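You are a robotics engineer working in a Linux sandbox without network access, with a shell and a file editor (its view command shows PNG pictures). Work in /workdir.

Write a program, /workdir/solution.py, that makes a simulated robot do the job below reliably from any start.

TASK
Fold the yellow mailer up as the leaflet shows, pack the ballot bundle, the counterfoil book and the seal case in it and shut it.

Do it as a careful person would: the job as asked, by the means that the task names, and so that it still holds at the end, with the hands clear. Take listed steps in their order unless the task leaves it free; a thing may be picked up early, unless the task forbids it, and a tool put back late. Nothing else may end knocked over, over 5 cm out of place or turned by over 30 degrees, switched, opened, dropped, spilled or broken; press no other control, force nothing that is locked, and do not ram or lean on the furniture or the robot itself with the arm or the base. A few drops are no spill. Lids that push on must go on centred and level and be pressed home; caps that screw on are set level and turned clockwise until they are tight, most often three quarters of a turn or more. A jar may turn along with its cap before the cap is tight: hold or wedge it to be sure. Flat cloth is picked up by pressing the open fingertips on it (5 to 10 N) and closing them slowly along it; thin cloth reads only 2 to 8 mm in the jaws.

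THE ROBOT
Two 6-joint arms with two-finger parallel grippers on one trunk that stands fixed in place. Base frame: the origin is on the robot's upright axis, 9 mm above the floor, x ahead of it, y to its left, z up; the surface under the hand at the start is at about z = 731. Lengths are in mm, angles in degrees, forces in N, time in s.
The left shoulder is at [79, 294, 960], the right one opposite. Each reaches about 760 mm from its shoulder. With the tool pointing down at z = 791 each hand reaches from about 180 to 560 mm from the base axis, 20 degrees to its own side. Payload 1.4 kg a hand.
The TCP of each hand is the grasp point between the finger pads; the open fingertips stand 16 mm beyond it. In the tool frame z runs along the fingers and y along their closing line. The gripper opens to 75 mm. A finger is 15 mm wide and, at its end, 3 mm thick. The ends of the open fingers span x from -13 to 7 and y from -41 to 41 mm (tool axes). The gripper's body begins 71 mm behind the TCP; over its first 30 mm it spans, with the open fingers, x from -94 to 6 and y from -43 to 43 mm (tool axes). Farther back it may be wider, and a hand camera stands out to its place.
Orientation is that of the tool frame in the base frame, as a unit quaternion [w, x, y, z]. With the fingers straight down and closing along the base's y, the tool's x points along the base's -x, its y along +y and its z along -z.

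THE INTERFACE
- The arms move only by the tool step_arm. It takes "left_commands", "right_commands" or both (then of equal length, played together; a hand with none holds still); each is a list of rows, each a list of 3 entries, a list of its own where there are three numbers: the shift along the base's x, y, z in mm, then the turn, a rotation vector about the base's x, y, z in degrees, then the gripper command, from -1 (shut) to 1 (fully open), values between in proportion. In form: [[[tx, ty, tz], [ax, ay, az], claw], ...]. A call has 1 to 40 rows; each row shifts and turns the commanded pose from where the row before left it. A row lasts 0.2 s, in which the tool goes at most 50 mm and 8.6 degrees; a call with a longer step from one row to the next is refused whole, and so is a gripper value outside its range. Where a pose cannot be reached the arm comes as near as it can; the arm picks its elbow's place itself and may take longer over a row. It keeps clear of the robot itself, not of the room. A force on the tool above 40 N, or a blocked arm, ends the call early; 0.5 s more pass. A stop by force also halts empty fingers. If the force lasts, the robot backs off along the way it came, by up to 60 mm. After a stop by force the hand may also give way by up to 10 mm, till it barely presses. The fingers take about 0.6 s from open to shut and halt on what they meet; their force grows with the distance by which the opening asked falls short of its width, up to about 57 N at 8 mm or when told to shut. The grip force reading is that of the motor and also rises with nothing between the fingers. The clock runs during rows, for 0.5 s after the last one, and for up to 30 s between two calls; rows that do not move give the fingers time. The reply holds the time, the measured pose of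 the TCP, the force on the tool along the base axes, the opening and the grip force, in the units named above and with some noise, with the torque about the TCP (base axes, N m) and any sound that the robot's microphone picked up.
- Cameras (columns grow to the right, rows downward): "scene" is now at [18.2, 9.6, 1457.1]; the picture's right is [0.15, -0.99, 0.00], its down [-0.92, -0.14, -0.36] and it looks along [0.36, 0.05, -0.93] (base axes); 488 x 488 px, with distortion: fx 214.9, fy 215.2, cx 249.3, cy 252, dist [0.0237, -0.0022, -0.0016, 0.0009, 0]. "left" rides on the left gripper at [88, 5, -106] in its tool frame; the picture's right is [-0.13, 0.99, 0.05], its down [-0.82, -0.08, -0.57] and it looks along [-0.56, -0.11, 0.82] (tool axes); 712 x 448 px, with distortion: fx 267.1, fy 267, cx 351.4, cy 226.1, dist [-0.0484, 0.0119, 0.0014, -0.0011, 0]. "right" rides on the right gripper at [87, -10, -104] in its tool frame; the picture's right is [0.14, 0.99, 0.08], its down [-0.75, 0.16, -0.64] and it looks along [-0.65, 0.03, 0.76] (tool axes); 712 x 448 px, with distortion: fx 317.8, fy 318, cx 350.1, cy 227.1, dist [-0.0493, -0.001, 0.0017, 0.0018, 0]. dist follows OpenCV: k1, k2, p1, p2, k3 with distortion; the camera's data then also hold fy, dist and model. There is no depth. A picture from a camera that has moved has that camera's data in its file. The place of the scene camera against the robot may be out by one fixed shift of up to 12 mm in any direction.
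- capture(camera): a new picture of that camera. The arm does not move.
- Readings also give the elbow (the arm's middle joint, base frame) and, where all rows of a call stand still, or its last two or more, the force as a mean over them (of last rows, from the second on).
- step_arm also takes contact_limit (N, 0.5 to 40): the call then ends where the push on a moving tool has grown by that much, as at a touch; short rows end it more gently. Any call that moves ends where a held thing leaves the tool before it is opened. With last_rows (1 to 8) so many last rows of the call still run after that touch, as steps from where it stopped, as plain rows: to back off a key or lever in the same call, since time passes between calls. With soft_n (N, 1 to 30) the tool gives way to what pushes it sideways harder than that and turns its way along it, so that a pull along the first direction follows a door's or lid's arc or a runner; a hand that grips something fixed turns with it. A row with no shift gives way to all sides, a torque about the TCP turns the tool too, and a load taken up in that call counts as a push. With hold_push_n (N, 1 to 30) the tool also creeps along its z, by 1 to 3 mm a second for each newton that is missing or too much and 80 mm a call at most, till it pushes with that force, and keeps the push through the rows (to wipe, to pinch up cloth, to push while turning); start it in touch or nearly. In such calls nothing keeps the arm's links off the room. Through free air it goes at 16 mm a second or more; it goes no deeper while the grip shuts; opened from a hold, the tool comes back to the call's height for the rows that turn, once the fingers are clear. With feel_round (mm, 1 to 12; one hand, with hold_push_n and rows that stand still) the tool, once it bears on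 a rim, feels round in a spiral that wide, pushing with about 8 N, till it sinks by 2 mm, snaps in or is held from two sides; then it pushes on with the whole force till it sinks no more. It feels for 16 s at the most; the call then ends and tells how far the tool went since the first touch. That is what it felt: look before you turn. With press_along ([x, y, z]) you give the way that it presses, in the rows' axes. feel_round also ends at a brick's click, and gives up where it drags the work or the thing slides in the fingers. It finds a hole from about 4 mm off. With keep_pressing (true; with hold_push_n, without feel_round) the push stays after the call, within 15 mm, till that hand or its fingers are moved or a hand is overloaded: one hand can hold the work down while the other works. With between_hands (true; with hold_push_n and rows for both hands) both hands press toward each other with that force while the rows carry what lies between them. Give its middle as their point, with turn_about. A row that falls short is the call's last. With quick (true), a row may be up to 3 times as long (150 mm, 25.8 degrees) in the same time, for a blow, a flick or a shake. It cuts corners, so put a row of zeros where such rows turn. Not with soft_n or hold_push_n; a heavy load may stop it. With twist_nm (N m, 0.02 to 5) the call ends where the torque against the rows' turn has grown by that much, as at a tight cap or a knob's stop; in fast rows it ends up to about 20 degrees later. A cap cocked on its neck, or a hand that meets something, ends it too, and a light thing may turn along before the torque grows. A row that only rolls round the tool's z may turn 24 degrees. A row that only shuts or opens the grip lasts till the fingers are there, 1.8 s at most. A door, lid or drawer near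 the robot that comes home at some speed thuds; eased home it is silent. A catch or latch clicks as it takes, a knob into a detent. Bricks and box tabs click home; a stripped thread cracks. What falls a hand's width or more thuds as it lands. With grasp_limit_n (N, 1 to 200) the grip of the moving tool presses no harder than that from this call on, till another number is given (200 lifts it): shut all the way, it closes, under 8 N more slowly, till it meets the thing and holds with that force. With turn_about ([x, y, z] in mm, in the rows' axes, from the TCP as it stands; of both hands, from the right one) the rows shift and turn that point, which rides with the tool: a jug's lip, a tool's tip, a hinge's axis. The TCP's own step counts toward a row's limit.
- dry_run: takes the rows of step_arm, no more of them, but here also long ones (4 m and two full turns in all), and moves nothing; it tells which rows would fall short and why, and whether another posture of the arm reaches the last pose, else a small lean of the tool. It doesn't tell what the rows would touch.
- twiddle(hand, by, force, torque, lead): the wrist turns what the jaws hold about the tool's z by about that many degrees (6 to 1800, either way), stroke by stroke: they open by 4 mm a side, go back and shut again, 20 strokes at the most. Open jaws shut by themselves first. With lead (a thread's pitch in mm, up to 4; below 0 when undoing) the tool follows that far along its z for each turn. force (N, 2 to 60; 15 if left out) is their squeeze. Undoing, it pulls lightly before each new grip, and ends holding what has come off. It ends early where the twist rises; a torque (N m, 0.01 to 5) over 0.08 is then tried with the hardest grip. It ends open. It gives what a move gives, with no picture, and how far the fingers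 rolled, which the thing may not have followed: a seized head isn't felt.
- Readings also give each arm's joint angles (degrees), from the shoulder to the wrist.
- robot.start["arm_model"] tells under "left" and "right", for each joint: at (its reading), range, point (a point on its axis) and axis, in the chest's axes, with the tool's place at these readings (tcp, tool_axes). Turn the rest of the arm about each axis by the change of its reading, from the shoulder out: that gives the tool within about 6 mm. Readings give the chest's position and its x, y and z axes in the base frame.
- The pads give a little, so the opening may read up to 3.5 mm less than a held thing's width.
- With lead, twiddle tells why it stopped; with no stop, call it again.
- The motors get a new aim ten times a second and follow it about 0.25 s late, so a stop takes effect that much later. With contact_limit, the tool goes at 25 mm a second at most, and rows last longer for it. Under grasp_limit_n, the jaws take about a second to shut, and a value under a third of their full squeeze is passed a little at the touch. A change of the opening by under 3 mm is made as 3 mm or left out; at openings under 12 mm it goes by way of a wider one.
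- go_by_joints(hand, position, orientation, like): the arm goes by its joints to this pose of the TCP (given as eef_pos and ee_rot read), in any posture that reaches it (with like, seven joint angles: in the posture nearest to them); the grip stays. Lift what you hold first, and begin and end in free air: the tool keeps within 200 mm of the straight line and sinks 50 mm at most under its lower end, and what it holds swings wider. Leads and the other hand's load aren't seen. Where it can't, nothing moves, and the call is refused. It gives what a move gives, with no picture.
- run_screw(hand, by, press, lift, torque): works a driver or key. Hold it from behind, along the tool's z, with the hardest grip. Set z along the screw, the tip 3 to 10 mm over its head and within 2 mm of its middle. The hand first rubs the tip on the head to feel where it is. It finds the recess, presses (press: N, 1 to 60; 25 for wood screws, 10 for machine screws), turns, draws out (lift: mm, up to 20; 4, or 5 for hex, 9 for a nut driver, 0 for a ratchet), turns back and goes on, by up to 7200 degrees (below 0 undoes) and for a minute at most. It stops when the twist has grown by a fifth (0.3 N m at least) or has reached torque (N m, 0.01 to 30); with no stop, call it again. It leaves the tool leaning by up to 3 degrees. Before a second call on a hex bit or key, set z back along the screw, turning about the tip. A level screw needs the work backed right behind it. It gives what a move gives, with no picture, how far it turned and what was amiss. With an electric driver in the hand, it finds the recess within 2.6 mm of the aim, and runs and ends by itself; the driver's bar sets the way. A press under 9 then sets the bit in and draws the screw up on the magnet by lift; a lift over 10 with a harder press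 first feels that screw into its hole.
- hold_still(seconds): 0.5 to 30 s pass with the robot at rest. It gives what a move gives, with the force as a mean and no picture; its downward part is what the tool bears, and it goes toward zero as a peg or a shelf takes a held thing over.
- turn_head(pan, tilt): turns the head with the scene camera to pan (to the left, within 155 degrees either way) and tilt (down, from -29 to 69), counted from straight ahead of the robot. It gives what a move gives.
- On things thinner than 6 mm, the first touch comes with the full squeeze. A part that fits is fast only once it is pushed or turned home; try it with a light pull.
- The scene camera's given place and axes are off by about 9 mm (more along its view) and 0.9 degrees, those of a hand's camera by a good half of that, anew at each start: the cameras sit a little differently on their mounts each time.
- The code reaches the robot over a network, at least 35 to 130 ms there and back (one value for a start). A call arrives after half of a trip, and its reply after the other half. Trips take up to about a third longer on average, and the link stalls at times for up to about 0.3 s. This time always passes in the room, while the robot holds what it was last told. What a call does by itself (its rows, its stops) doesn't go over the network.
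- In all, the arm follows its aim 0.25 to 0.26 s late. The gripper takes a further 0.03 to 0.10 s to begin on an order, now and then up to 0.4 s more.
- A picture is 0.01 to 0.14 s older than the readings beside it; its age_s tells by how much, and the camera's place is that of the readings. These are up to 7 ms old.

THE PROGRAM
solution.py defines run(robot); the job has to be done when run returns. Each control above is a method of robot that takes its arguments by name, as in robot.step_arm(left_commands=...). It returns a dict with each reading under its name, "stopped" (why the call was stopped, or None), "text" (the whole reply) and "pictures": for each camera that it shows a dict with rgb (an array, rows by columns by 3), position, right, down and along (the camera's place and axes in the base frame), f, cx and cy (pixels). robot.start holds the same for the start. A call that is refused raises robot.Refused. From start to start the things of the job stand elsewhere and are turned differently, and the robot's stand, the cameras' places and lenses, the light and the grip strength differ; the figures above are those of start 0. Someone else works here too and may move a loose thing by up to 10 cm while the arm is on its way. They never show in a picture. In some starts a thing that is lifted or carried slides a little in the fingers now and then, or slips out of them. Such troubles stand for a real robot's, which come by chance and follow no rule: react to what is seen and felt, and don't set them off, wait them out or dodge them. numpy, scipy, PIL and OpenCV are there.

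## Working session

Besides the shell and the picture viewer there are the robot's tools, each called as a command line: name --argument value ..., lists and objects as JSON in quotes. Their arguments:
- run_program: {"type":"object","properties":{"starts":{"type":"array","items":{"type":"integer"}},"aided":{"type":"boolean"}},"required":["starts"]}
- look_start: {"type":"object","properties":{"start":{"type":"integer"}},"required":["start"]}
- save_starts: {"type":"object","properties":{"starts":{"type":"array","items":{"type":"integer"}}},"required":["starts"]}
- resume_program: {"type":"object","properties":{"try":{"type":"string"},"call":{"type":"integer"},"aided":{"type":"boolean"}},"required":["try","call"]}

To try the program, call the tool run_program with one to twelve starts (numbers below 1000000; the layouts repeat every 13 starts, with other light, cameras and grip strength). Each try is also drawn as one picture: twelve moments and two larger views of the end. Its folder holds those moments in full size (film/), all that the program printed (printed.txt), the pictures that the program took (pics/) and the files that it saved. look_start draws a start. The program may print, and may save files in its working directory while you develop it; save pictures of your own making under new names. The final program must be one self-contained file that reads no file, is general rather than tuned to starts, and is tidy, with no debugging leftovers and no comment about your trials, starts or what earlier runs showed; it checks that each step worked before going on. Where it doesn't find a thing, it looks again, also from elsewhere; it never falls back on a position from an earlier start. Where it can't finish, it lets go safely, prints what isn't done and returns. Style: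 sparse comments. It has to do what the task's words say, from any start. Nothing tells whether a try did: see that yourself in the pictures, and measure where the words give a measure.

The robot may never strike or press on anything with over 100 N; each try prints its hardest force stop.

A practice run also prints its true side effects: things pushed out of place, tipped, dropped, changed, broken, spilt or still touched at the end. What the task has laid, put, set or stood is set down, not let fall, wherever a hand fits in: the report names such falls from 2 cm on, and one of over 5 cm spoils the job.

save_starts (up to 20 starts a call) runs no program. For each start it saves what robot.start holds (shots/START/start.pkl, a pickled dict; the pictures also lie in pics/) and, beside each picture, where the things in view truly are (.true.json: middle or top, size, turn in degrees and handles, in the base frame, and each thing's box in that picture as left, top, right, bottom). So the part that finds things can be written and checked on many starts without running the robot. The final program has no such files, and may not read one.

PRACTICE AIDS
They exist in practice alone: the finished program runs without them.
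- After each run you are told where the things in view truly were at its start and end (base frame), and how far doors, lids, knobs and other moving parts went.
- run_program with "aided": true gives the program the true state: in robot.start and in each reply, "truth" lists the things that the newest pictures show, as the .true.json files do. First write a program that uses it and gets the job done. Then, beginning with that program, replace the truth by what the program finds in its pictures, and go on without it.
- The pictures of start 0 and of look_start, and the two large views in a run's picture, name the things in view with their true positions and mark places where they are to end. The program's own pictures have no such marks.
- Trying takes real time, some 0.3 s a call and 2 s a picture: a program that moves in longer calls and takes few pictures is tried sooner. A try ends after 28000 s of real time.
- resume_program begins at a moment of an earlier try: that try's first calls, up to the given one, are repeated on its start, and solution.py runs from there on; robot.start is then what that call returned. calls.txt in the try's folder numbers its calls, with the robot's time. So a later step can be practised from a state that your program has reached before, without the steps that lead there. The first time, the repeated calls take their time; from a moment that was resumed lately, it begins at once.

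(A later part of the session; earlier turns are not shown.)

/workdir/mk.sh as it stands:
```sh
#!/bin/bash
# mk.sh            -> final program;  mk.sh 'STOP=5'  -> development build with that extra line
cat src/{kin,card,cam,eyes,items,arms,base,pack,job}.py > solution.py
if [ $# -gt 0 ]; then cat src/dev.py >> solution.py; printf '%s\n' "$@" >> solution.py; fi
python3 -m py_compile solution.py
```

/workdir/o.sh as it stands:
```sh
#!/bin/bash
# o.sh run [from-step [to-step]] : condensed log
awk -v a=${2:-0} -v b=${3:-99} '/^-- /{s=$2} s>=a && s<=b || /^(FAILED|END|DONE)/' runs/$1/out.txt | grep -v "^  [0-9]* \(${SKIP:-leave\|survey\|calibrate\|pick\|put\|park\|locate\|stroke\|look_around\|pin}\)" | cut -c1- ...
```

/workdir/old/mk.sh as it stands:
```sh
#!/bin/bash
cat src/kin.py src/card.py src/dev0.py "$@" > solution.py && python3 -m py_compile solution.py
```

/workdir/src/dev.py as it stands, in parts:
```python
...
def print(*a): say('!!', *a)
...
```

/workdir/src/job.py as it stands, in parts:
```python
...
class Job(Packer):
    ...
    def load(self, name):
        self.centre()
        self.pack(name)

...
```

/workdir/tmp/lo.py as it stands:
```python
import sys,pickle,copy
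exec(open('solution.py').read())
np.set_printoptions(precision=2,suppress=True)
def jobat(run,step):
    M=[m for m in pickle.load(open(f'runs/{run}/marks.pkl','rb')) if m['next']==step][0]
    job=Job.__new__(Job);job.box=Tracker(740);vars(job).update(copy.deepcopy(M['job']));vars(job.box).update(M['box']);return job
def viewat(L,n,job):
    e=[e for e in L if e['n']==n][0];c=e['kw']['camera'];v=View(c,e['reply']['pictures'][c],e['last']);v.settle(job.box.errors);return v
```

```bash
cd /workdir && ./o.sh 119_start504 6 6 | head -50
```

```text
-- 6 raise the front wall
 * 244 see 0.98 [409 0 -1] box[-1 0 -1]
 * 249 see 0.98 [409 1 -1] box[-2 -1 -1]
  250 raise_front l[-133 31 27]e[-1 2 -2]F[-1 1 2]g37 box[-2 -1 -1] 
  251 _braced l[-118 32 18]e[-3 4 -2]F[0 0 2]g37 r[21 51 1]e[-2 6 -2]F[-2 0 17]g0 box[-2 -1 -1] 
  252 _braced l[-59 33 67]e[4 5 3]F[-4 1 0]g37 r[21 51 1]e[-3 3 -2]F[1 1 14]g0 box[3 2 -3] f=84
  253 _braced l[-49 33 68]e[4 5 2]F[-5 1 2]g37 r[21 51 1]e[-3 3 -3]F[1 1 14]g0 box[3 2 -3] f=93
  254 _braced l[-39 33 67]e[3 4 1]F[-4 1 2]g37 r[21 51 1]e[-3 3 -3]F[2 1 16]g0 box[3 2 -3] f=101
  255 _braced l[-30 33 65]e[-4 7 -7]F[-5 0 0]g37 r[21 51 1]e[-3 3 -3]F[1 2 14]g0 box[3 2 -3] f=106
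  256 _braced l[-80 33 70]e[-4 4 -2]F[0 -2 -1]g37 r[21 51 1]e[-1 3 -2]F[0 1 16]g0 box[3 2 -3] f=60
!! fold the front: hack
  257 let_go l[-84 37 68]e[-1 0 1]F[1 -2 -2]g52 box[3 2 -3] f=54
  258 let_go r[21 54 -1]e[1 -7 8]F[0 1 5]g15 box[3 1 -3] 
  259 let_go l[-114 58 105]e[1 0 2]F[1 -1 0]g52 box[3 1 -3] 
  260 let_go r[23 78 46]e[2 1 -1]F[0 0 0]g15 box[3 1 -3] 
  261 let_go l[-113 88 130]e[2 0 2]F[0 -2 0]g52 box[3 1 -3] 
  262 let_go r[25 109 130]e[1 1 3]F[3 0 -1]g15 box[3 1 -3] 
 * 266 see 0.95 [413 2 -3] box[-1 -1 0] f=53/52 lfe=0/0 rfe=0/0
 * 272 see 0.95 [413 3 -3] box[0 -1 0]
  273 raise_front l[-108 31 57]e[-3 3 -3]F[-1 2 1]g36 box[0 -1 0] 
  274 _braced l[-95 33 53]e[-2 1 -2]F[1 0 1]g36 r[22 51 1]e[0 7 -2]F[-1 1 18]g0 box[0 -1 0] 
  275 _braced l[-59 33 67]e[10 0 7]F[-5 1 0]g37 r[22 51 1]e[-3 7 -2]F[2 2 15]g0 box[0 -1 0] f=94
  276 _braced l[-49 33 68]e[8 0 5]F[-4 1 2]g37 r[22 51 1]e[-3 7 -2]F[2 2 15]g0 box[0 -1 0] f=102
  277 _braced l[-39 33 67]e[6 0 4]F[-4 1 2]g37 r[22 51 1]e[-2 6 -3]F[0 3 17]g0 box[0 -1 0] f=109
  278 _braced l[-30 33 65]e[-4 3 -5]F[-5 2 2]g37 r[22 51 1]e[-2 7 -2]F[0 2 17]g0 box[0 -1 0] 
  279 _braced l[-22 33 61]e[-4 4 -6]F[-5 0 3]g37 r[22 51 1]e[-2 7 -2]F[3 3 16]g0 box[0 -1 0] f=122
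  280 _braced l[-15 33 56]e[-3 4 -7]F[-4 0 4]g36 r[22 51 1]e[-3 6 -2]F[3 3 16]g0 box[0 -1 0] f=133
  285 _braced l[-2 31 31]e[-9 4 -4]F[-5 0 15]g24 r[22 51 1]e[-1 6 -3]F[0 1 19]g0 box[1 -1 -1] f=160 lfe=-72 rfe=-72
  286 _braced l[-82 33 61]e[0 0 2]F[3 -1 -2]g36 r[22 51 1]e[0 6 -2]F[-1 3 18]g0 box[1 -1 -1] f=85 lfe=-35 rfe=-35
 * 292 see 0.96 [415 3 -4] box[-1 -1 -1] f=83/85 lfe=-35/-35 rfe=-34/-35
== 6 call 293 t=448
DONE
END f=85 lfe=-35 lw=13 rfe=-35 wall 99
```

```bash
cd /workdir && ./mk.sh && cat > tmp/a.py <<'E'
exec(open('tmp/lo.py').read())
L=pickle.load(open(f'runs/119_start504/log.pkl','rb'))
for e in L:
    if e['n'] in (252,253,254,255,275,276,277,278,279,280):
        r=e['last'];c=e['kw']['left_commands']
        print(e['n'],len(c),np.sum([x[0] for x in c],0),np.sum([x[1] for x in c],0),r['left_eef_pos'],r['left_joint angles'],r['left_ft_force'],r['left_ft_torque'],r['t'])
print([e for e in L if e['n']==278][0]['reply']['text'])
E
python tmp/a.py
```

```text
252 13 [86.76 -8.72 67.56] [ -2.51 -10.52   5.44] [336.0, 49.0, 819.7] [49.8, 14.0, 0.0, 141.4, -17.7, 99.3, -31.0] [-3.5, 1.2, 0.4] [0.02, 0.03, -0.03] 387.0
253 2 [ 6.36  2.89 -4.34] [ 0.78  1.1  -0.2 ] [345.9, 48.5, 819.7] [48.4, 15.1, 0.0, 139.9, -17.4, 98.3, -32.2] [-4.9, 1.2, 1.6] [-0.01, 0.06, -0.01] 388.0
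254 2 [ 5.2   2.64 -5.85] [ 0.71  1.12 -0.2 ] [353.8, 47.9, 818.0] [47.3, 16.3, 0.0, 138.4, -17.1, 97.4, -33.1] [-3.9, 1.0, 2.5] [-0.03, 0.06, 0.03] 389.0
255 2 [ 5.54  2.27 -6.91] [ 0.54  0.97 -0.13] [356.2, 50.6, 808.7] [46.2, 18.3, 0.0, 137.5, -16.6, 96.0, -33.5] [-4.5, 0.1, 0.1] [0.0, 0.04, 0.04] 389.9
275 6 [ 65.51 -10.09  36.3 ] [-2.62 -7.41  2.93] [347.2, 48.5, 823.9] [47.6, 13.8, 0.0, 141.8, -20.2, 96.0, -34.6] [-4.8, 1.1, 0.1] [0.01, 0.07, 0.04] 419.7
276 2 [ 6.2   2.57 -4.65] [ 0.82  1.14 -0.17] [355.5, 47.8, 822.7] [46.3, 15.1, 0.0, 139.8, -19.0, 95.0, -35.5] [-4.4, 1.3, 1.9] [-0.01, 0.05, 0.01] 420.7
277 2 [ 2.19  1.79 -7.68] [ 0.79  1.76 -0.56] [362.4, 47.7, 821.0] [45.2, 16.3, 0.0, 138.4, -18.5, 93.8, -36.0] [-4.0, 1.7, 2.1] [-0.04, 0.03, 0.0] 421.7
278 2 [ 5.11  1.35 -6.65] [ 0.49  1.02 -0.21] [361.9, 50.7, 810.8] [44.3, 17.9, 0.0, 137.7, -17.3, 92.1, -36.8] [-5.2, 2.5, 1.8] [-0.06, 0.04, 0.01] 422.7
279 2 [ 5.76  4.65 -9.82] [1.38 0.97 0.35] [370.5, 50.6, 806.3] [43.2, 19.9, 0.0, 135.9, -17.3, 91.4, -37.5] [-5.0, 0.5, 2.7] [-0.02, 0.09, 0.03] 423.8
280 2 [ -1.91   9.49 -16.13] [3.65 2.27 0.47] [377.9, 50.1, 800.5] [43.0, 22.2, 0.0, 133.8, -16.4, 92.2, -38.4] [-3.7, 0.5, 3.9] [-0.06, 0.09, 0.03] 424.8
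t: 422.7
left_eef_pos: [361.9, 50.7, 810.8]
left_ee_rot: [0.356, 0.603, 0.714, -0.006]
left_ft_force: [-5.2, 2.5, 1.8]
left_ft_torque: [-0.06, 0.04, 0.01]
left_opening: 36.7
left_finger_force: 1.4
left_joint angles: [44.3, 17.9, 0.0, 137.7, -17.3, 92.1, -36.8]
left_elbow: [132.9, 228.8, 1211.0]
right_eef_pos: [419.9, -69.6, 762.0]
right_ee_rot: [-0.04, 0.07, 0.951, 0.298]
right_ft_force: [0.3, -1.6, 16.7]
right_ft_torque: [0.05, -0.18, -0.07]
right_opening: 0.0
right_finger_force: 46.0
right_joint angles: [17.7, 50.5, 0.0, 93.2, 26.6, 56.2, 29.0]
right_elbow: [272.9, -232.0, 1128.0]
left joints allow a turn about the tool's z of: [80.0, -160.0]
right joints allow a turn about the tool's z of: [90.0, -150.0]
chest position: [-0.3, -0.0, 959.9]
chest axes: [[1.0, 0.0, 0.0003], [0.0, 1.0, 0.0], [-0.0003, 0.0, 1.0]]
head pan, tilt: [0.0, 62.1]
```

```bash
cd /workdir && ./mk.sh && cp solution.py old/solution_120.py && ./mk.sh 'STOP=99'
```

```text
(no output)
```

run_program --starts '[600,601,602,603,604,605,606,607,608,609,610,611]' --aided true

```text
start 600: the program ran to its end; ended at 999 s after 513 calls; force stops 0; side effects: none; picture: runs/120_start600/film.png
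truly, at the start (base frame, mm): yellow mailer middle [405.0, 147.0, 744.0], turned -83.0 degrees; ballot bundle middle [606.0, 421.0, 750.0], turned 79.0 degrees; yellow mailer inside top [409.0, 148.0, 745.0], turned -83.0 degrees; counterfoil book middle [472.0, -287.0, 750.0], turned -18.0 degrees; seal case middle [417.0, 557.0, 750.0], turned -45.0 degrees; yellow mailer right front ear middle [319.0, 2.0, 744.0], turned to -0.0 degrees (shut 90.0, open 0.0); yellow mailer left front ear middle [288.0, 270.0, 744.0], turned to -0.0 degrees (shut 90.0, open 0.0); yellow mailer front wall middle [303.0, 136.0, 744.0], turned to 0.0 degrees (shut 90.0, open 0.0); yellow mailer left outer wall middle [388.0, 291.0, 744.0], turned to 0.0 degrees (shut 90.0, open 0.0); yellow mailer left wall top middle [384.0, 331.0, 744.0], turned to 0.0 degrees (shut 90.0, open 0.0); yellow mailer left inner wall middle [379.0, 370.0, 744.0], turned to 0.0 degrees (shut 90.0, open 0.0); yellow mailer right outer wall middle [422.0, 3.0, 744.0], turned to -0.0 degrees (shut 90.0, open 0.0); yellow mailer right wall top middle [426.0, -36.0, 744.0], turned to 0.0 degrees (shut 90.0, open 0.0); yellow mailer right inner wall middle [431.0, -75.0, 744.0], turned to 0.0 degrees (shut 90.0, open 0.0); yellow mailer left back ear middle [490.0, 293.0, 744.0], turned to 0.0 degrees (shut 90.0, open 0.0); yellow mailer right back ear middle [521.0, 25.0, 744.0], turned to 0.0 degrees (shut 90.0, open 0.0)
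truly, at the end (base frame, mm): yellow mailer middle [411.0, -1.0, 744.0], turned -85.0 degrees; yellow mailer left wall top middle [401.0, 104.0, 817.0], turned to 90.0 degrees (shut 90.0, open 0.0); yellow mailer right wall top middle [420.0, -106.0, 817.0], turned to 89.2 degrees (shut 90.0, open 0.0); yellow mailer right front ear middle [383.0, -109.0, 779.0], turned to 89.6 degrees (shut 90.0, open 0.0); yellow mailer left front ear middle [365.0, 100.0, 779.0], turned to 89.6 degrees (shut 90.0, open 0.0); yellow mailer left outer wall middle [401.0, 107.0, 780.0], turned to 89.6 degrees (shut 90.0, open 0.0); yellow mailer right outer wall middle [420.0, -109.0, 780.0], turned to 89.6 degrees (shut 90.0, open 0.0); yellow mailer left inner wall middle [402.0, 100.0, 781.0], turned to 89.4 degrees (shut 90.0, open 0.0); yellow mailer left lid wing middle [403.0, 95.0, 787.0], turned to 92.3 degrees (shut 90.0, open 0.0); yellow mailer right inner wall middle [420.0, -102.0, 781.0], turned to 90.2 degrees (shut 90.0, open 0.0); yellow mailer right lid wing middle [420.0, -96.0, 787.0], turned to 92.9 degrees (shut 90.0, open 0.0); yellow mailer front wall middle [344.0, -7.0, 780.0], turned to 89.3 degrees (shut 90.0, open 0.0); yellow mailer tuck flap middle [347.0, -7.0, 779.0], turned to 88.7 degrees (shut 90.0, open 0.0); yellow mailer lid middle [411.0, -1.0, 814.0], turned to 91.0 degrees (shut 90.0, open 0.0); yellow mailer back wall middle [476.0, 5.0, 780.0], turned to 91.0 degrees (shut 90.0, open 0.0); leaflet middle [791.0, -290.0, 875.0], turned -102.0 degrees
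truly, parts that move: yellow mailer right front ear turns from 90 (shut) to 0 (open) degrees: -0 at the start, -72.3 to 172 on the way, 89.6 at the end; yellow mailer left front ear turns from 90 (shut) to 0 (open) degrees: -0 at the start, -72.3 to 172 on the way, 89.6 at the end; yellow mailer front wall turns from 90 (shut) to 0 (open) degrees: 0 at the start, 0 to 159.7 on the way, 89.3 at the end; yellow mailer left outer wall turns from 90 (shut) to 0 (open) degrees: 0 at the start, 0 to 90.4 on the way, 89.6 at the end; yellow mailer left wall top turns from 90 (shut) to 0 (open) degrees: 0 at the start, -0.1 to 92.1 on the way, 90 at the end; yellow mailer left inner wall turns from 90 (shut) to 0 (open) degrees: 0 at the start, 0 to 111.6 on the way, 89.4 at the end; yellow mailer right outer wall turns from 90 (shut) to 0 (open) degrees: -0 at the start, -0 to 90.3 on the way, 89.6 at the end; yellow mailer right wall top turns from 90 (shut) to 0 (open) degrees: 0 at the start, -0.3 to 95.3 on the way, 89.2 at the end

start 601: the program ran to its end; ended at 938 s after 483 calls; force stops 0; side effects: none; picture: runs/120_start601/film.png
truly, at the start (base frame, mm): yellow mailer middle [409.0, -86.0, 749.0], turned -80.0 degrees; ballot bundle middle [350.0, 406.0, 755.0], turned 54.0 degrees; yellow mailer inside top [413.0, -85.0, 750.0], turned -80.0 degrees; counterfoil book middle [287.0, -505.0, 755.0], turned 94.0 degrees; seal case middle [588.0, 281.0, 755.0], turned 7.0 degrees; yellow mailer left inner wall middle [371.0, 135.0, 749.0], turned to 0.0 degrees (shut 90.0, open 0.0); yellow mailer front wall middle [308.0, -103.0, 749.0], turned to 0.0 degrees (shut 90.0, open 0.0); yellow mailer left wall top middle [377.0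, 97.0, 749.0], turned to 0.0 degrees (shut 90.0, open 0.0); yellow mailer left front ear middle [286.0, 30.0, 749.0], turned to -0.0 degrees (shut 90.0, open 0.0); yellow mailer left outer wall middle [384.0, 57.0, 749.0], turned to 0.0 degrees (shut 90.0, open 0.0); yellow mailer right front ear middle [332.0, -236.0, 749.0], turned to -0.0 degrees (shut 90.0, open 0.0); yellow mailer left back ear middle [486.0, 65.0, 749.0], turned to 0.0 degrees (shut 90.0, open 0.0); yellow mailer right outer wall middle [434.0, -228.0, 749.0], turned to -0.0 degrees (shut 90.0, open 0.0); yellow mailer right wall top middle [440.0, -268.0, 749.0], turned to 0.0 degrees (shut 90.0, open 0.0); yellow mailer back wall middle [511.0, -68.0, 749.0], turned to -0.0 degrees (shut 90.0, open 0.0); yellow mailer right inner wall middle [447.0, -306.0, 749.0], turned to 0.0 degrees (shut 90.0, open 0.0)
truly, at the end (base frame, mm): yellow mailer middle [404.0, 3.0, 749.0], turned -86.0 degrees; yellow mailer left wall top middle [397.0, 107.0, 822.0], turned to 90.0 degrees (shut 90.0, open 0.0); yellow mailer right wall top middle [412.0, -102.0, 822.0], turned to 89.9 degrees (shut 90.0, open 0.0); yellow mailer right front ear middle [375.0, -105.0, 784.0], turned to 89.6 degrees (shut 90.0, open 0.0); yellow mailer left front ear middle [360.0, 105.0, 784.0], turned to 89.6 degrees (shut 90.0, open 0.0); yellow mailer left outer wall middle [397.0, 111.0, 785.0], turned to 89.6 degrees (shut 90.0, open 0.0); yellow mailer right outer wall middle [412.0, -106.0, 785.0], turned to 89.6 degrees (shut 90.0, open 0.0); yellow mailer left inner wall middle [397.0, 104.0, 786.0], turned to 89.5 degrees (shut 90.0, open 0.0); yellow mailer left lid wing middle [398.0, 98.0, 792.0], turned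 to 93.2 degrees (shut 90.0, open 0.0); yellow mailer right inner wall middle [412.0, -99.0, 786.0], turned to 89.6 degrees (shut 90.0, open 0.0); yellow mailer right lid wing middle [412.0, -93.0, 792.0], turned to 92.5 degrees (shut 90.0, open 0.0); yellow mailer front wall middle [338.0, -2.0, 785.0], turned to 89.3 degrees (shut 90.0, open 0.0); yellow mailer tuck flap middle [341.0, -2.0, 784.0], turned to 88.7 degrees (shut 90.0, open 0.0); yellow mailer lid middle [405.0, 3.0, 819.0], turned to 91.0 degrees (shut 90.0, open 0.0); leaflet middle [760.0, -412.0, 880.0], turned -97.0 degrees
truly, parts that move: yellow mailer left inner wall turns from 90 (shut) to 0 (open) degrees: 0 at the start, 0 to 110.8 on the way, 89.5 at the end; yellow mailer front wall turns from 90 (shut) to 0 (open) degrees: 0 at the start, 0 to 160.2 on the way, 89.3 at the end; yellow mailer left wall top turns from 90 (shut) to 0 (open) degrees: 0 at the start, -0.1 to 92.3 on the way, 90 at the end; yellow mailer left front ear turns from 90 (shut) to 0 (open) degrees: -0 at the start, -73.9 to 172 on the way, 89.6 at the end; yellow mailer left outer wall turns from 90 (shut) to 0 (open) degrees: 0 at the start, -0.1 to 90.4 on the way, 89.6 at the end; yellow mailer right front ear turns from 90 (shut) to 0 (open) degrees: -0 at the start, -73.9 to 172 on the way, 89.6 at the end; yellow mailer left back ear turns from 90 (shut) to 0 (open) degrees: 0 at the start, -28.9 to 153.6 on the way, 89.6 at the end; yellow mailer right outer wall turns from 90 (shut) to 0 (open) degrees: -0 at the start, -0 to 90.3 on the way, 89.6 at the end

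start 602: the program ran to its end; ended at 960 s after 485 calls; force stops 0; side effects: none; picture: runs/120_start602/film.png
truly, at the start (base frame, mm): yellow mailer middle [328.0, 6.0, 742.0], turned -83.0 degrees; ballot bundle middle [310.0, 371.0, 748.0], turned 10.0 degrees; yellow mailer inside top [332.0, 6.0, 743.0], turned -83.0 degrees; counterfoil book middle [461.0, -371.0, 748.0], turned 94.0 degrees; seal case middle [419.0, 287.0, 748.0], turned 99.0 degrees; yellow mailer left outer wall middle [311.0, 150.0, 742.0], turned to 0.0 degrees (shut 90.0, open 0.0); yellow mailer left wall top middle [306.0, 189.0, 742.0], turned to 0.0 degrees (shut 90.0, open 0.0); yellow mailer left back ear middle [413.0, 152.0, 742.0], turned to 0.0 degrees (shut 90.0, open 0.0); yellow mailer left inner wall middle [302.0, 228.0, 742.0], turned to 0.0 degrees (shut 90.0, open 0.0); yellow mailer front wall middle [226.0, -6.0, 742.0], turned to 0.0 degrees (shut 90.0, open 0.0); yellow mailer left front ear middle [211.0, 128.0, 742.0], turned to -0.0 degrees (shut 90.0, open 0.0); yellow mailer right front ear middle [243.0, -140.0, 742.0], turned to -0.0 degrees (shut 90.0, open 0.0); yellow mailer left lid wing middle [517.0, 154.0, 742.0], turned to 0.0 degrees (shut 90.0, open 0.0); yellow mailer right outer wall middle [345.0, -138.0, 742.0], turned to -0.0 degrees (shut 90.0, open 0.0); yellow mailer back wall middle [431.0, 18.0, 742.0], turned to -0.0 degrees (shut 90.0, open 0.0); yellow mailer right wall top middle [350.0, -178.0, 742.0], turned to 0.0 degrees (shut 90.0, open 0.0)
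truly, at the end (base frame, mm): yellow mailer middle [412.0, 1.0, 742.0], turned -85.0 degrees; yellow mailer left wall top middle [403.0, 106.0, 815.0], turned to 90.0 degrees (shut 90.0, open 0.0); yellow mailer right wall top middle [420.0, -104.0, 815.0], turned to 89.4 degrees (shut 90.0, open 0.0); yellow mailer right front ear middle [383.0, -107.0, 777.0], turned to 89.6 degrees (shut 90.0, open 0.0); yellow mailer left outer wall middle [403.0, 109.0, 778.0], turned to 89.6 degrees (shut 90.0, open 0.0); yellow mailer right outer wall middle [420.0, -107.0, 778.0], turned to 89.6 degrees (shut 90.0, open 0.0); yellow mailer left inner wall middle [403.0, 102.0, 779.0], turned to 89.4 degrees (shut 90.0, open 0.0); yellow mailer left lid wing middle [404.0, 96.0, 785.0], turned to 93.8 degrees (shut 90.0, open 0.0); yellow mailer right inner wall middle [420.0, -100.0, 779.0], turned to 90.1 degrees (shut 90.0, open 0.0); yellow mailer right lid wing middle [420.0, -95.0, 785.0], turned to 92.4 degrees (shut 90.0, open 0.0); yellow mailer front wall middle [345.0, -5.0, 778.0], turned to 89.3 degrees (shut 90.0, open 0.0); yellow mailer tuck flap middle [348.0, -4.0, 777.0], turned to 88.7 degrees (shut 90.0, open 0.0); yellow mailer lid middle [412.0, 1.0, 812.0], turned to 91.0 degrees (shut 90.0, open 0.0); leaflet middle [762.0, -293.0, 873.0], turned -83.0 degrees
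truly, parts that move: yellow mailer left outer wall turns from 90 (shut) to 0 (open) degrees: 0 at the start, 0 to 90.4 on the way, 89.6 at the end; yellow mailer left wall top turns from 90 (shut) to 0 (open) degrees: 0 at the start, -0.1 to 91.8 on the way, 90 at the end; yellow mailer left back ear turns from 90 (shut) to 0 (open) degrees: 0 at the start, -31.2 to 159 on the way, 89.6 at the end; yellow mailer left inner wall turns from 90 (shut) to 0 (open) degrees: 0 at the start, 0 to 109.7 on the way, 89.4 at the end; yellow mailer front wall turns from 90 (shut) to 0 (open) degrees: 0 at the start, 0 to 159.9 on the way, 89.3 at the end; yellow mailer left front ear turns from 90 (shut) to 0 (open) degrees: -0 at the start, -72.9 to 171.9 on the way, 89.6 at the end; yellow mailer right front ear turns from 90 (shut) to 0 (open) degrees: -0 at the start, -72.9 to 172 on the way, 89.6 at the end; yellow mailer left lid wing turns from 90 (shut) to 0 (open) degrees: 0 at the start, 0 to 170.4 on the way, 93.8 at the end

start 603: the program ran to its end; ended at 248 s after 206 calls; force stops 0; side effects: none; picture: runs/120_start603/film.png
truly, at the start (base frame, mm): yellow mailer middle [403.0, -46.0, 750.0], turned -87.0 degrees; ballot bundle middle [501.0, 243.0, 756.0], turned -57.0 degrees; yellow mailer inside top [407.0, -45.0, 751.0], turned -87.0 degrees; counterfoil book middle [681.0, 256.0, 756.0], turned 109.0 degrees; seal case middle [340.0, -484.0, 756.0], turned 71.0 degrees; yellow mailer right front ear middle [308.0, -186.0, 750.0], turned to -0.0 degrees (shut 90.0, open 0.0); yellow mailer right outer wall middle [410.0, -190.0, 750.0], turned to 0.0 degrees (shut 90.0, open 0.0); yellow mailer right wall top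 middle [412.0, -230.0, 750.0], turned to 0.0 degrees (shut 90.0, open 0.0); yellow mailer right inner wall middle [414.0, -270.0, 750.0], turned to 0.0 degrees (shut 90.0, open 0.0); yellow mailer left front ear middle [295.0, 84.0, 750.0], turned to -0.0 degrees (shut 90.0, open 0.0); yellow mailer front wall middle [300.0, -51.0, 750.0], turned to 0.0 degrees (shut 90.0, open 0.0); yellow mailer right back ear middle [511.0, -175.0, 750.0], turned to 0.0 degrees (shut 90.0, open 0.0); yellow mailer left outer wall middle [396.0, 99.0, 750.0], turned to 0.0 degrees (shut 90.0, open 0.0); yellow mailer left wall top middle [394.0, 139.0, 750.0], turned to 0.0 degrees (shut 90.0, open 0.0); yellow mailer left inner wall middle [392.0, 178.0, 750.0], turned to 0.0 degrees (shut 90.0, open 0.0); yellow mailer back wall middle [506.0, -40.0, 750.0], turned to -0.0 degrees (shut 90.0, open 0.0)
truly, at the end (base frame, mm): yellow mailer middle [403.0, -46.0, 750.0], turned -87.0 degrees; ballot bundle middle [501.0, 243.0, 756.0], turned -57.0 degrees; yellow mailer inside top [407.0, -45.0, 751.0], turned -87.0 degrees; counterfoil book middle [612.0, 284.0, 756.0], turned 106.0 degrees; seal case middle [340.0, -484.0, 756.0], turned 71.0 degrees; yellow mailer right front ear middle [308.0, -186.0, 750.0], turned to -0.0 degrees (shut 90.0, open 0.0); yellow mailer right wall top middle [412.0, -230.0, 750.0], turned to 0.0 degrees (shut 90.0, open 0.0); yellow mailer right inner wall middle [414.0, -270.0, 750.0], turned to 0.0 degrees (shut 90.0, open 0.0); yellow mailer right outer wall middle [410.0, -190.0, 750.0], turned to 0.0 degrees (shut 90.0, open 0.0); yellow mailer left inner wall middle [392.0, 178.0, 750.0], turned to 0.0 degrees (shut 90.0, open 0.0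); yellow mailer left wall top middle [394.0, 139.0, 750.0], turned to 0.0 degrees (shut 90.0, open 0.0); yellow mailer left outer wall middle [396.0, 99.0, 750.0], turned to 0.0 degrees (shut 90.0, open 0.0); yellow mailer left front ear middle [295.0, 84.0, 750.0], turned to -0.0 degrees (shut 90.0, open 0.0); yellow mailer right back ear middle [511.0, -175.0, 750.0], turned to 0.0 degrees (shut 90.0, open 0.0); yellow mailer front wall middle [300.0, -51.0, 750.0], turned to 0.0 degrees (shut 90.0, open 0.0); yellow mailer left back ear middle [498.0, 94.0, 750.0], turned to 0.0 degrees (shut 90.0, open 0.0)
truly, parts that move: yellow mailer right front ear turns from 90 (shut) to 0 (open) degrees: -0 at the start, -0 to -0 on the way, -0 at the end; yellow mailer right outer wall turns from 90 (shut) to 0 (open) degrees: 0 at the start, 0 to 0 on the way, 0 at the end; yellow mailer right wall top turns from 90 (shut) to 0 (open) degrees: 0 at the start, 0 to 0 on the way, 0 at the end; yellow mailer right inner wall turns from 90 (shut) to 0 (open) degrees: 0 at the start, 0 to 0 on the way, 0 at the end; yellow mailer left front ear turns from 90 (shut) to 0 (open) degrees: -0 at the start, -0 to -0 on the way, -0 at the end; yellow mailer front wall turns from 90 (shut) to 0 (open) degrees: 0 at the start, 0 to 0 on the way, 0 at the end; yellow mailer right back ear turns from 90 (shut) to 0 (open) degrees: 0 at the start, 0 to 0 on the way, 0 at the end; yellow mailer left outer wall turns from 90 (shut) to 0 (open) degrees: 0 at the start, 0 to 0 on the way, 0 at the end

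start 604: the program ran to its end; ended at 1002 s after 520 calls; force stops 0; side effects: none; picture: runs/120_start604/film.png
truly, at the start (base frame, mm): yellow mailer middle [305.0, -95.0, 749.0], turned -77.0 degrees; ballot bundle middle [440.0, 167.0, 755.0], turned -73.0 degrees; yellow mailer inside top [309.0, -94.0, 750.0], turned -77.0 degrees; counterfoil book middle [233.0, 263.0, 755.0], turned -50.0 degrees; seal case middle [394.0, -409.0, 755.0], turned -104.0 degrees; yellow mailer left wall top middle [264.0, 85.0, 749.0], turned to 0.0 degrees (shut 90.0, open 0.0); yellow mailer right outer wall middle [337.0, -236.0, 749.0], turned to -0.0 degrees (shut 90.0, open 0.0); yellow mailer left back ear middle [374.0, 59.0, 749.0], turned to 0.0 degrees (shut 90.0, open 0.0); yellow mailer left outer wall middle [273.0, 47.0, 749.0], turned to 0.0 degrees (shut 90.0, open 0.0); yellow mailer left inner wall middle [256.0, 124.0, 749.0], turned to 0.0 degrees (shut 90.0, open 0.0); yellow mailer right back ear middle [434.0, -204.0, 749.0], turned to 0.0 degrees (shut 90.0, open 0.0); yellow mailer right wall top middle [346.0, -275.0, 749.0], turned to 0.0 degrees (shut 90.0, open 0.0); yellow mailer back wall middle [406.0, -72.0, 749.0], turned to -0.0 degrees (shut 90.0, open 0.0); yellow mailer right inner wall middle [354.0, -313.0, 749.0], turned to 0.0 degrees (shut 90.0, open 0.0); yellow mailer right front ear middle [236.0, -249.0, 749.0], turned to -0.0 degrees (shut 90.0, open 0.0); yellow mailer left lid wing middle [478.0, 72.0, 749.0], turned to 0.0 degrees (shut 90.0, open 0.0)
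truly, at the end (base frame, mm): yellow mailer middle [409.0, 5.0, 749.0], turned -86.0 degrees; yellow mailer left wall top middle [401.0, 110.0, 822.0], turned to 90.7 degrees (shut 90.0, open 0.0); yellow mailer right wall top middle [417.0, -100.0, 822.0], turned to 88.9 degrees (shut 90.0, open 0.0); yellow mailer right front ear middle [380.0, -103.0, 784.0], turned to 89.6 degrees (shut 90.0, open 0.0); yellow mailer left front ear middle [365.0, 107.0, 784.0], turned to 89.6 degrees (shut 90.0, open 0.0); yellow mailer left outer wall middle [401.0, 113.0, 786.0], turned to 89.6 degrees (shut 90.0, open 0.0); yellow mailer right outer wall middle [417.0, -103.0, 786.0], turned to 89.6 degrees (shut 90.0, open 0.0); yellow mailer left inner wall middle [402.0, 106.0, 786.0], turned to 88.7 degrees (shut 90.0, open 0.0); yellow mailer right inner wall middle [417.0, -96.0, 786.0], turned to 90.5 degrees (shut 90.0, open 0.0); yellow mailer left lid wing middle [403.0, 100.0, 792.0], turned to 93.1 degrees (shut 90.0, open 0.0); yellow mailer right lid wing middle [417.0, -90.0, 792.0], turned to 93.0 degrees (shut 90.0, open 0.0); yellow mailer front wall middle [342.0, 0.0, 785.0], turned to 89.3 degrees (shut 90.0, open 0.0); yellow mailer tuck flap middle [345.0, 0.0, 784.0], turned to 88.7 degrees (shut 90.0, open 0.0); yellow mailer lid middle [409.0, 5.0, 820.0], turned to 91.0 degrees (shut 90.0, open 0.0); yellow mailer back wall middle [475.0, 10.0, 786.0], turned to 91.0 degrees (shut 90.0, open 0.0); leaflet middle [701.0, -457.0, 880.0], turned -92.0 degrees
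truly, parts that move: yellow mailer left wall top turns from 90 (shut) to 0 (open) degrees: 0 at the start, -0.1 to 92.3 on the way, 90.7 at the end; yellow mailer right outer wall turns from 90 (shut) to 0 (open) degrees: -0 at the start, -0 to 90.3 on the way, 89.6 at the end; yellow mailer left back ear turns from 90 (shut) to 0 (open) degrees: 0 at the start, -28.3 to 154.3 on the way, 89.6 at the end; yellow mailer left outer wall turns from 90 (shut) to 0 (open) degrees: 0 at the start, 0 to 90.4 on the way, 89.6 at the end; yellow mailer left inner wall turns from 90 (shut) to 0 (open) degrees: 0 at the start, 0 to 111.5 on the way, 88.7 at the end; yellow mailer right back ear turns from 90 (shut) to 0 (open) degrees: 0 at the start, -28.3 to 167.6 on the way, 89.6 at the end; yellow mailer right wall top turns from 90 (shut) to 0 (open) degrees: 0 at the start, -0.3 to 93 on the way, 88.9 at the end; yellow mailer back wall turns from 90 (shut) to 0 (open) degrees: -0 at the start, -0.9 to 149 on the way, 91 at the end

start 605: the program ran to its end; ended at 1016 s after 495 calls; force stops 0; side effects: none; picture: runs/120_start605/film.png
truly, at the start (base frame, mm): yellow mailer middle [408.0, 133.0, 750.0], turned -112.0 degrees; ballot bundle middle [374.0, -290.0, 757.0], turned 0.0 degrees; yellow mailer inside top [411.0, 131.0, 752.0], turned -112.0 degrees; counterfoil book middle [297.0, 485.0, 757.0], turned 135.0 degrees; seal case middle [449.0, 475.0, 757.0], turned -91.0 degrees; yellow mailer right front ear middle [262.0, 46.0, 750.0], turned to -0.0 degrees (shut 90.0, open 0.0); yellow mailer right wall top middle [338.0, -38.0, 750.0], turned to 0.0 degrees (shut 90.0, open 0.0); yellow mailer right inner wall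 middle [323.0, -75.0, 750.0], turned to 0.0 degrees (shut 90.0, open 0.0); yellow mailer right outer wall middle [353.0, -1.0, 750.0], turned to -0.0 degrees (shut 90.0, open 0.0); yellow mailer left front ear middle [365.0, 296.0, 750.0], turned to -0.0 degrees (shut 90.0, open 0.0); yellow mailer left inner wall middle [492.0, 340.0, 750.0], turned to 0.0 degrees (shut 90.0, open 0.0); yellow mailer right back ear middle [451.0, -31.0, 750.0], turned to 0.0 degrees (shut 90.0, open 0.0); yellow mailer left wall top middle [478.0, 304.0, 750.0], turned to 0.0 degrees (shut 90.0, open 0.0); yellow mailer front wall middle [313.0, 172.0, 750.0], turned to 0.0 degrees (shut 90.0, open 0.0); yellow mailer left outer wall middle [463.0, 267.0, 750.0], turned to 0.0 degrees (shut 90.0, open 0.0); yellow mailer back wall middle [503.0, 94.0, 750.0], turned to -0.0 degrees (shut 90.0, open 0.0)
truly, at the end (base frame, mm): yellow mailer middle [410.0, 1.0, 750.0], turned -87.0 degrees; yellow mailer right wall top middle [416.0, -104.0, 823.0], turned to 91.0 degrees (shut 90.0, open 0.0); yellow mailer left wall top middle [404.0, 106.0, 823.0], turned to 89.9 degrees (shut 90.0, open 0.0); yellow mailer right front ear middle [380.0, -106.0, 786.0], turned to 89.6 degrees (shut 90.0, open 0.0); yellow mailer right outer wall middle [417.0, -108.0, 787.0], turned to 89.6 degrees (shut 90.0, open 0.0); yellow mailer left front ear middle [367.0, 103.0, 786.0], turned to 89.6 degrees (shut 90.0, open 0.0); yellow mailer left outer wall middle [404.0, 109.0, 787.0], turned to 89.6 degrees (shut 90.0, open 0.0); yellow mailer right inner wall middle [416.0, -101.0, 787.0], turned to 88.4 degrees (shut 90.0, open 0.0); yellow mailer right lid wing middle [416.0, -95.0, 793.0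], turned to 92.7 degrees (shut 90.0, open 0.0); yellow mailer left inner wall middle [404.0, 102.0, 787.0], turned to 89.6 degrees (shut 90.0, open 0.0); yellow mailer left lid wing middle [405.0, 96.0, 794.0], turned to 93.3 degrees (shut 90.0, open 0.0); yellow mailer front wall middle [343.0, -3.0, 787.0], turned to 89.3 degrees (shut 90.0, open 0.0); yellow mailer tuck flap middle [346.0, -3.0, 786.0], turned to 88.7 degrees (shut 90.0, open 0.0); yellow mailer lid middle [410.0, 1.0, 821.0], turned to 91.0 degrees (shut 90.0, open 0.0); yellow mailer back wall middle [476.0, 4.0, 787.0], turned to 91.0 degrees (shut 90.0, open 0.0); leaflet middle [759.0, -312.0, 882.0], turned -92.0 degrees
truly, parts that move: yellow mailer right front ear turns from 90 (shut) to 0 (open) degrees: -0 at the start, -73.1 to 172 on the way, 89.6 at the end; yellow mailer right wall top turns from 90 (shut) to 0 (open) degrees: 0 at the start, -0.3 to 96.4 on the way, 91 at the end; yellow mailer right inner wall turns from 90 (shut) to 0 (open) degrees: 0 at the start, 0 to 101.4 on the way, 88.4 at the end; yellow mailer right outer wall turns from 90 (shut) to 0 (open) degrees: -0 at the start, -0 to 90.3 on the way, 89.6 at the end; yellow mailer left front ear turns from 90 (shut) to 0 (open) degrees: -0 at the start, -73.1 to 171.9 on the way, 89.6 at the end; yellow mailer left inner wall turns from 90 (shut) to 0 (open) degrees: 0 at the start, 0 to 111.5 on the way, 89.6 at the end; yellow mailer right back ear turns from 90 (shut) to 0 (open) degrees: 0 at the start, -29.3 to 165.5 on the way, 89.6 at the end; yellow mailer left wall top turns from 90 (shut) to 0 (open) degrees: 0 at the start, -0.1 to 92.2 on the way, 89.9 at the end

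start 606: the program ran to its end; ended at 1045 s after 555 calls; force stops 0; side effects: none; picture: runs/120_start606/film.png
truly, at the start (base frame, mm): yellow mailer middle [413.0, 3.0, 751.0], turned -59.0 degrees; ballot bundle middle [379.0, -323.0, 757.0], turned -178.0 degrees; yellow mailer inside top [416.0, 5.0, 752.0], turned -59.0 degrees; counterfoil book middle [446.0, 327.0, 757.0], turned 106.0 degrees; seal case middle [653.0, 295.0, 757.0], turned 177.0 degrees; yellow mailer front wall middle [325.0, -50.0, 751.0], turned to 0.0 degrees (shut 90.0, open 0.0); yellow mailer right front ear middle [396.0, -165.0, 751.0], turned to -0.0 degrees (shut 90.0, open 0.0); yellow mailer left inner wall middle [297.0, 195.0, 751.0], turned to 0.0 degrees (shut 90.0, open 0.0); yellow mailer left wall top middle [317.0, 161.0, 751.0], turned to 0.0 degrees (shut 90.0, open 0.0); yellow mailer left outer wall middle [338.0, 127.0, 751.0], turned to 0.0 degrees (shut 90.0, open 0.0); yellow mailer left back ear middle [430.0, 171.0, 751.0], turned to 0.0 degrees (shut 90.0, open 0.0); yellow mailer right outer wall middle [488.0, -121.0, 751.0], turned to 0.0 degrees (shut 90.0, open 0.0); yellow mailer left front ear middle [256.0, 66.0, 751.0], turned to -0.0 degrees (shut 90.0, open 0.0); yellow mailer right wall top middle [509.0, -155.0, 751.0], turned to 0.0 degrees (shut 90.0, open 0.0); yellow mailer left lid wing middle [524.0, 215.0, 751.0], turned to 0.0 degrees (shut 90.0, open 0.0); yellow mailer right inner wall middle [529.0, -189.0, 751.0], turned to 0.0 degrees (shut 90.0, open 0.0)
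truly, at the end (base frame, mm): yellow mailer middle [408.0, -1.0, 751.0], turned -87.0 degrees; yellow mailer left wall top middle [403.0, 104.0, 824.0], turned to 89.5 degrees (shut 90.0, open 0.0); yellow mailer right wall top middle [414.0, -106.0, 824.0], turned to 89.4 degrees (shut 90.0, open 0.0); yellow mailer left front ear middle [367.0, 102.0, 786.0], turned to 89.6 degrees (shut 90.0, open 0.0); yellow mailer left outer wall middle [403.0, 107.0, 788.0], turned to 89.6 degrees (shut 90.0, open 0.0); yellow mailer right outer wall middle [414.0, -110.0, 788.0], turned to 89.6 degrees (shut 90.0, open 0.0); yellow mailer left inner wall middle [403.0, 100.0, 788.0], turned to 89.9 degrees (shut 90.0, open 0.0); yellow mailer right inner wall middle [413.0, -102.0, 788.0], turned to 90.1 degrees (shut 90.0, open 0.0); yellow mailer left lid wing middle [404.0, 94.0, 794.0], turned to 93.5 degrees (shut 90.0, open 0.0); yellow mailer right lid wing middle [414.0, -97.0, 794.0], turned to 92.8 degrees (shut 90.0, open 0.0); yellow mailer front wall middle [342.0, -4.0, 787.0], turned to 89.3 degrees (shut 90.0, open 0.0); yellow mailer tuck flap middle [345.0, -4.0, 786.0], turned to 88.7 degrees (shut 90.0, open 0.0); yellow mailer lid middle [409.0, -1.0, 822.0], turned to 91.0 degrees (shut 90.0, open 0.0); leaflet middle [735.0, -371.0, 882.0], turned -91.0 degrees
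truly, parts that move: yellow mailer front wall turns from 90 (shut) to 0 (open) degrees: 0 at the start, 0 to 160.1 on the way, 89.3 at the end; yellow mailer right front ear turns from 90 (shut) to 0 (open) degrees: -0 at the start, -73.4 to 172 on the way, 89.6 at the end; yellow mailer left inner wall turns from 90 (shut) to 0 (open) degrees: 0 at the start, 0 to 120.6 on the way, 89.9 at the end; yellow mailer left wall top turns from 90 (shut) to 0 (open) degrees: 0 at the start, -0.2 to 92.1 on the way, 89.5 at the end; yellow mailer left outer wall turns from 90 (shut) to 0 (open) degrees: 0 at the start, 0 to 90.4 on the way, 89.6 at the end; yellow mailer left back ear turns from 90 (shut) to 0 (open) degrees: 0 at the start, -28.6 to 156.7 on the way, 89.6 at the end; yellow mailer right outer wall turns from 90 (shut) to 0 (open) degrees: 0 at the start, 0 to 90.3 on the way, 89.6 at the end; yellow mailer left front ear turns from 90 (shut) to 0 (open) degrees: -0 at the start, -73.4 to 172 on the way, 89.6 at the end

start 607: the program ran to its end; ended at 1133 s after 629 calls; force stops 0; side effects: none; picture: runs/120_start607/film.png
truly, at the start (base frame, mm): yellow mailer middle [422.0, -108.0, 744.0], turned 27.0 degrees; ballot bundle middle [462.0, 487.0, 750.0], turned -72.0 degrees; yellow mailer inside top [420.0, -105.0, 745.0], turned 27.0 degrees; counterfoil book middle [482.0, -340.0, 750.0], turned -23.0 degrees; seal case middle [609.0, 348.0, 750.0], turned -116.0 degrees; yellow mailer left front ear middle [346.0, -259.0, 744.0], turned to -0.0 degrees (shut 90.0, open 0.0); yellow mailer left inner wall middle [221.0, -208.0, 744.0], turned to 0.0 degrees (shut 90.0, open 0.0); yellow mailer left wall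 top middle [256.0, -191.0, 744.0], turned to 0.0 degrees (shut 90.0, open 0.0); yellow mailer left outer wall middle [292.0, -173.0, 744.0], turned to -0.0 degrees (shut 90.0, open 0.0); yellow mailer front wall middle [468.0, -200.0, 744.0], turned to 0.0 degrees (shut 90.0, open 0.0); yellow mailer tuck flap middle [287.0, 162.0, 744.0], turned to -0.0 degrees (shut 90.0, open 0.0); yellow mailer left back ear middle [255.0, -77.0, 744.0], turned to 0.0 degrees (shut 90.0, open 0.0)
truly, at the end (base frame, mm): yellow mailer middle [407.0, -10.0, 744.0], turned -87.0 degrees; yellow mailer right wall top middle [412.0, -115.0, 817.0], turned to 89.0 degrees (shut 90.0, open 0.0); yellow mailer left wall top middle [402.0, 95.0, 817.0], turned to 89.6 degrees (shut 90.0, open 0.0); yellow mailer right front ear middle [375.0, -117.0, 779.0], turned to 89.6 degrees (shut 90.0, open 0.0); yellow mailer right outer wall middle [412.0, -118.0, 781.0], turned to 89.6 degrees (shut 90.0, open 0.0); yellow mailer left front ear middle [365.0, 93.0, 779.0], turned to 89.6 degrees (shut 90.0, open 0.0); yellow mailer left outer wall middle [402.0, 99.0, 781.0], turned to 89.6 degrees (shut 90.0, open 0.0); yellow mailer right inner wall middle [412.0, -111.0, 781.0], turned to 90.4 degrees (shut 90.0, open 0.0); yellow mailer right lid wing middle [412.0, -105.0, 787.0], turned to 92.5 degrees (shut 90.0, open 0.0); yellow mailer left inner wall middle [402.0, 92.0, 781.0], turned to 89.9 degrees (shut 90.0, open 0.0); yellow mailer left lid wing middle [403.0, 86.0, 787.0], turned to 92.9 degrees (shut 90.0, open 0.0); yellow mailer lid middle [407.0, -10.0, 815.0], turned to 91.0 degrees (shut 90.0, open 0.0); yellow mailer front wall middle [340.0, -13.0, 780.0], turned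 to 89.3 degrees (shut 90.0, open 0.0); yellow mailer tuck flap middle [343.0, -13.0, 779.0], turned to 88.7 degrees (shut 90.0, open 0.0); yellow mailer back wall middle [473.0, -7.0, 781.0], turned to 91.0 degrees (shut 90.0, open 0.0)
truly, parts that move: yellow mailer left front ear turns from 90 (shut) to 0 (open) degrees: -0 at the start, -71.4 to 171.9 on the way, 89.6 at the end; yellow mailer left inner wall turns from 90 (shut) to 0 (open) degrees: 0 at the start, 0 to 112.7 on the way, 89.9 at the end; yellow mailer left wall top turns from 90 (shut) to 0 (open) degrees: 0 at the start, -0.1 to 91.7 on the way, 89.6 at the end; yellow mailer left outer wall turns from 90 (shut) to 0 (open) degrees: -0 at the start, -0 to 90.4 on the way, 89.6 at the end; yellow mailer front wall turns from 90 (shut) to 0 (open) degrees: 0 at the start, 0 to 159.5 on the way, 89.3 at the end; yellow mailer tuck flap turns from 90 (shut) to 0 (open) degrees: -0 at the start, -1 to 141.8 on the way, 88.7 at the end; yellow mailer left back ear turns from 90 (shut) to 0 (open) degrees: 0 at the start, -28.7 to 154.5 on the way, 89.6 at the end; yellow mailer right lid wing turns from 90 (shut) to 0 (open) degrees: 0 at the start, 0 to 169.2 on the way, 92.5 at the end

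start 608: the program ran to its end; ended at 1065 s after 579 calls; force stops 0; side effects: none; picture: runs/120_start608/film.png
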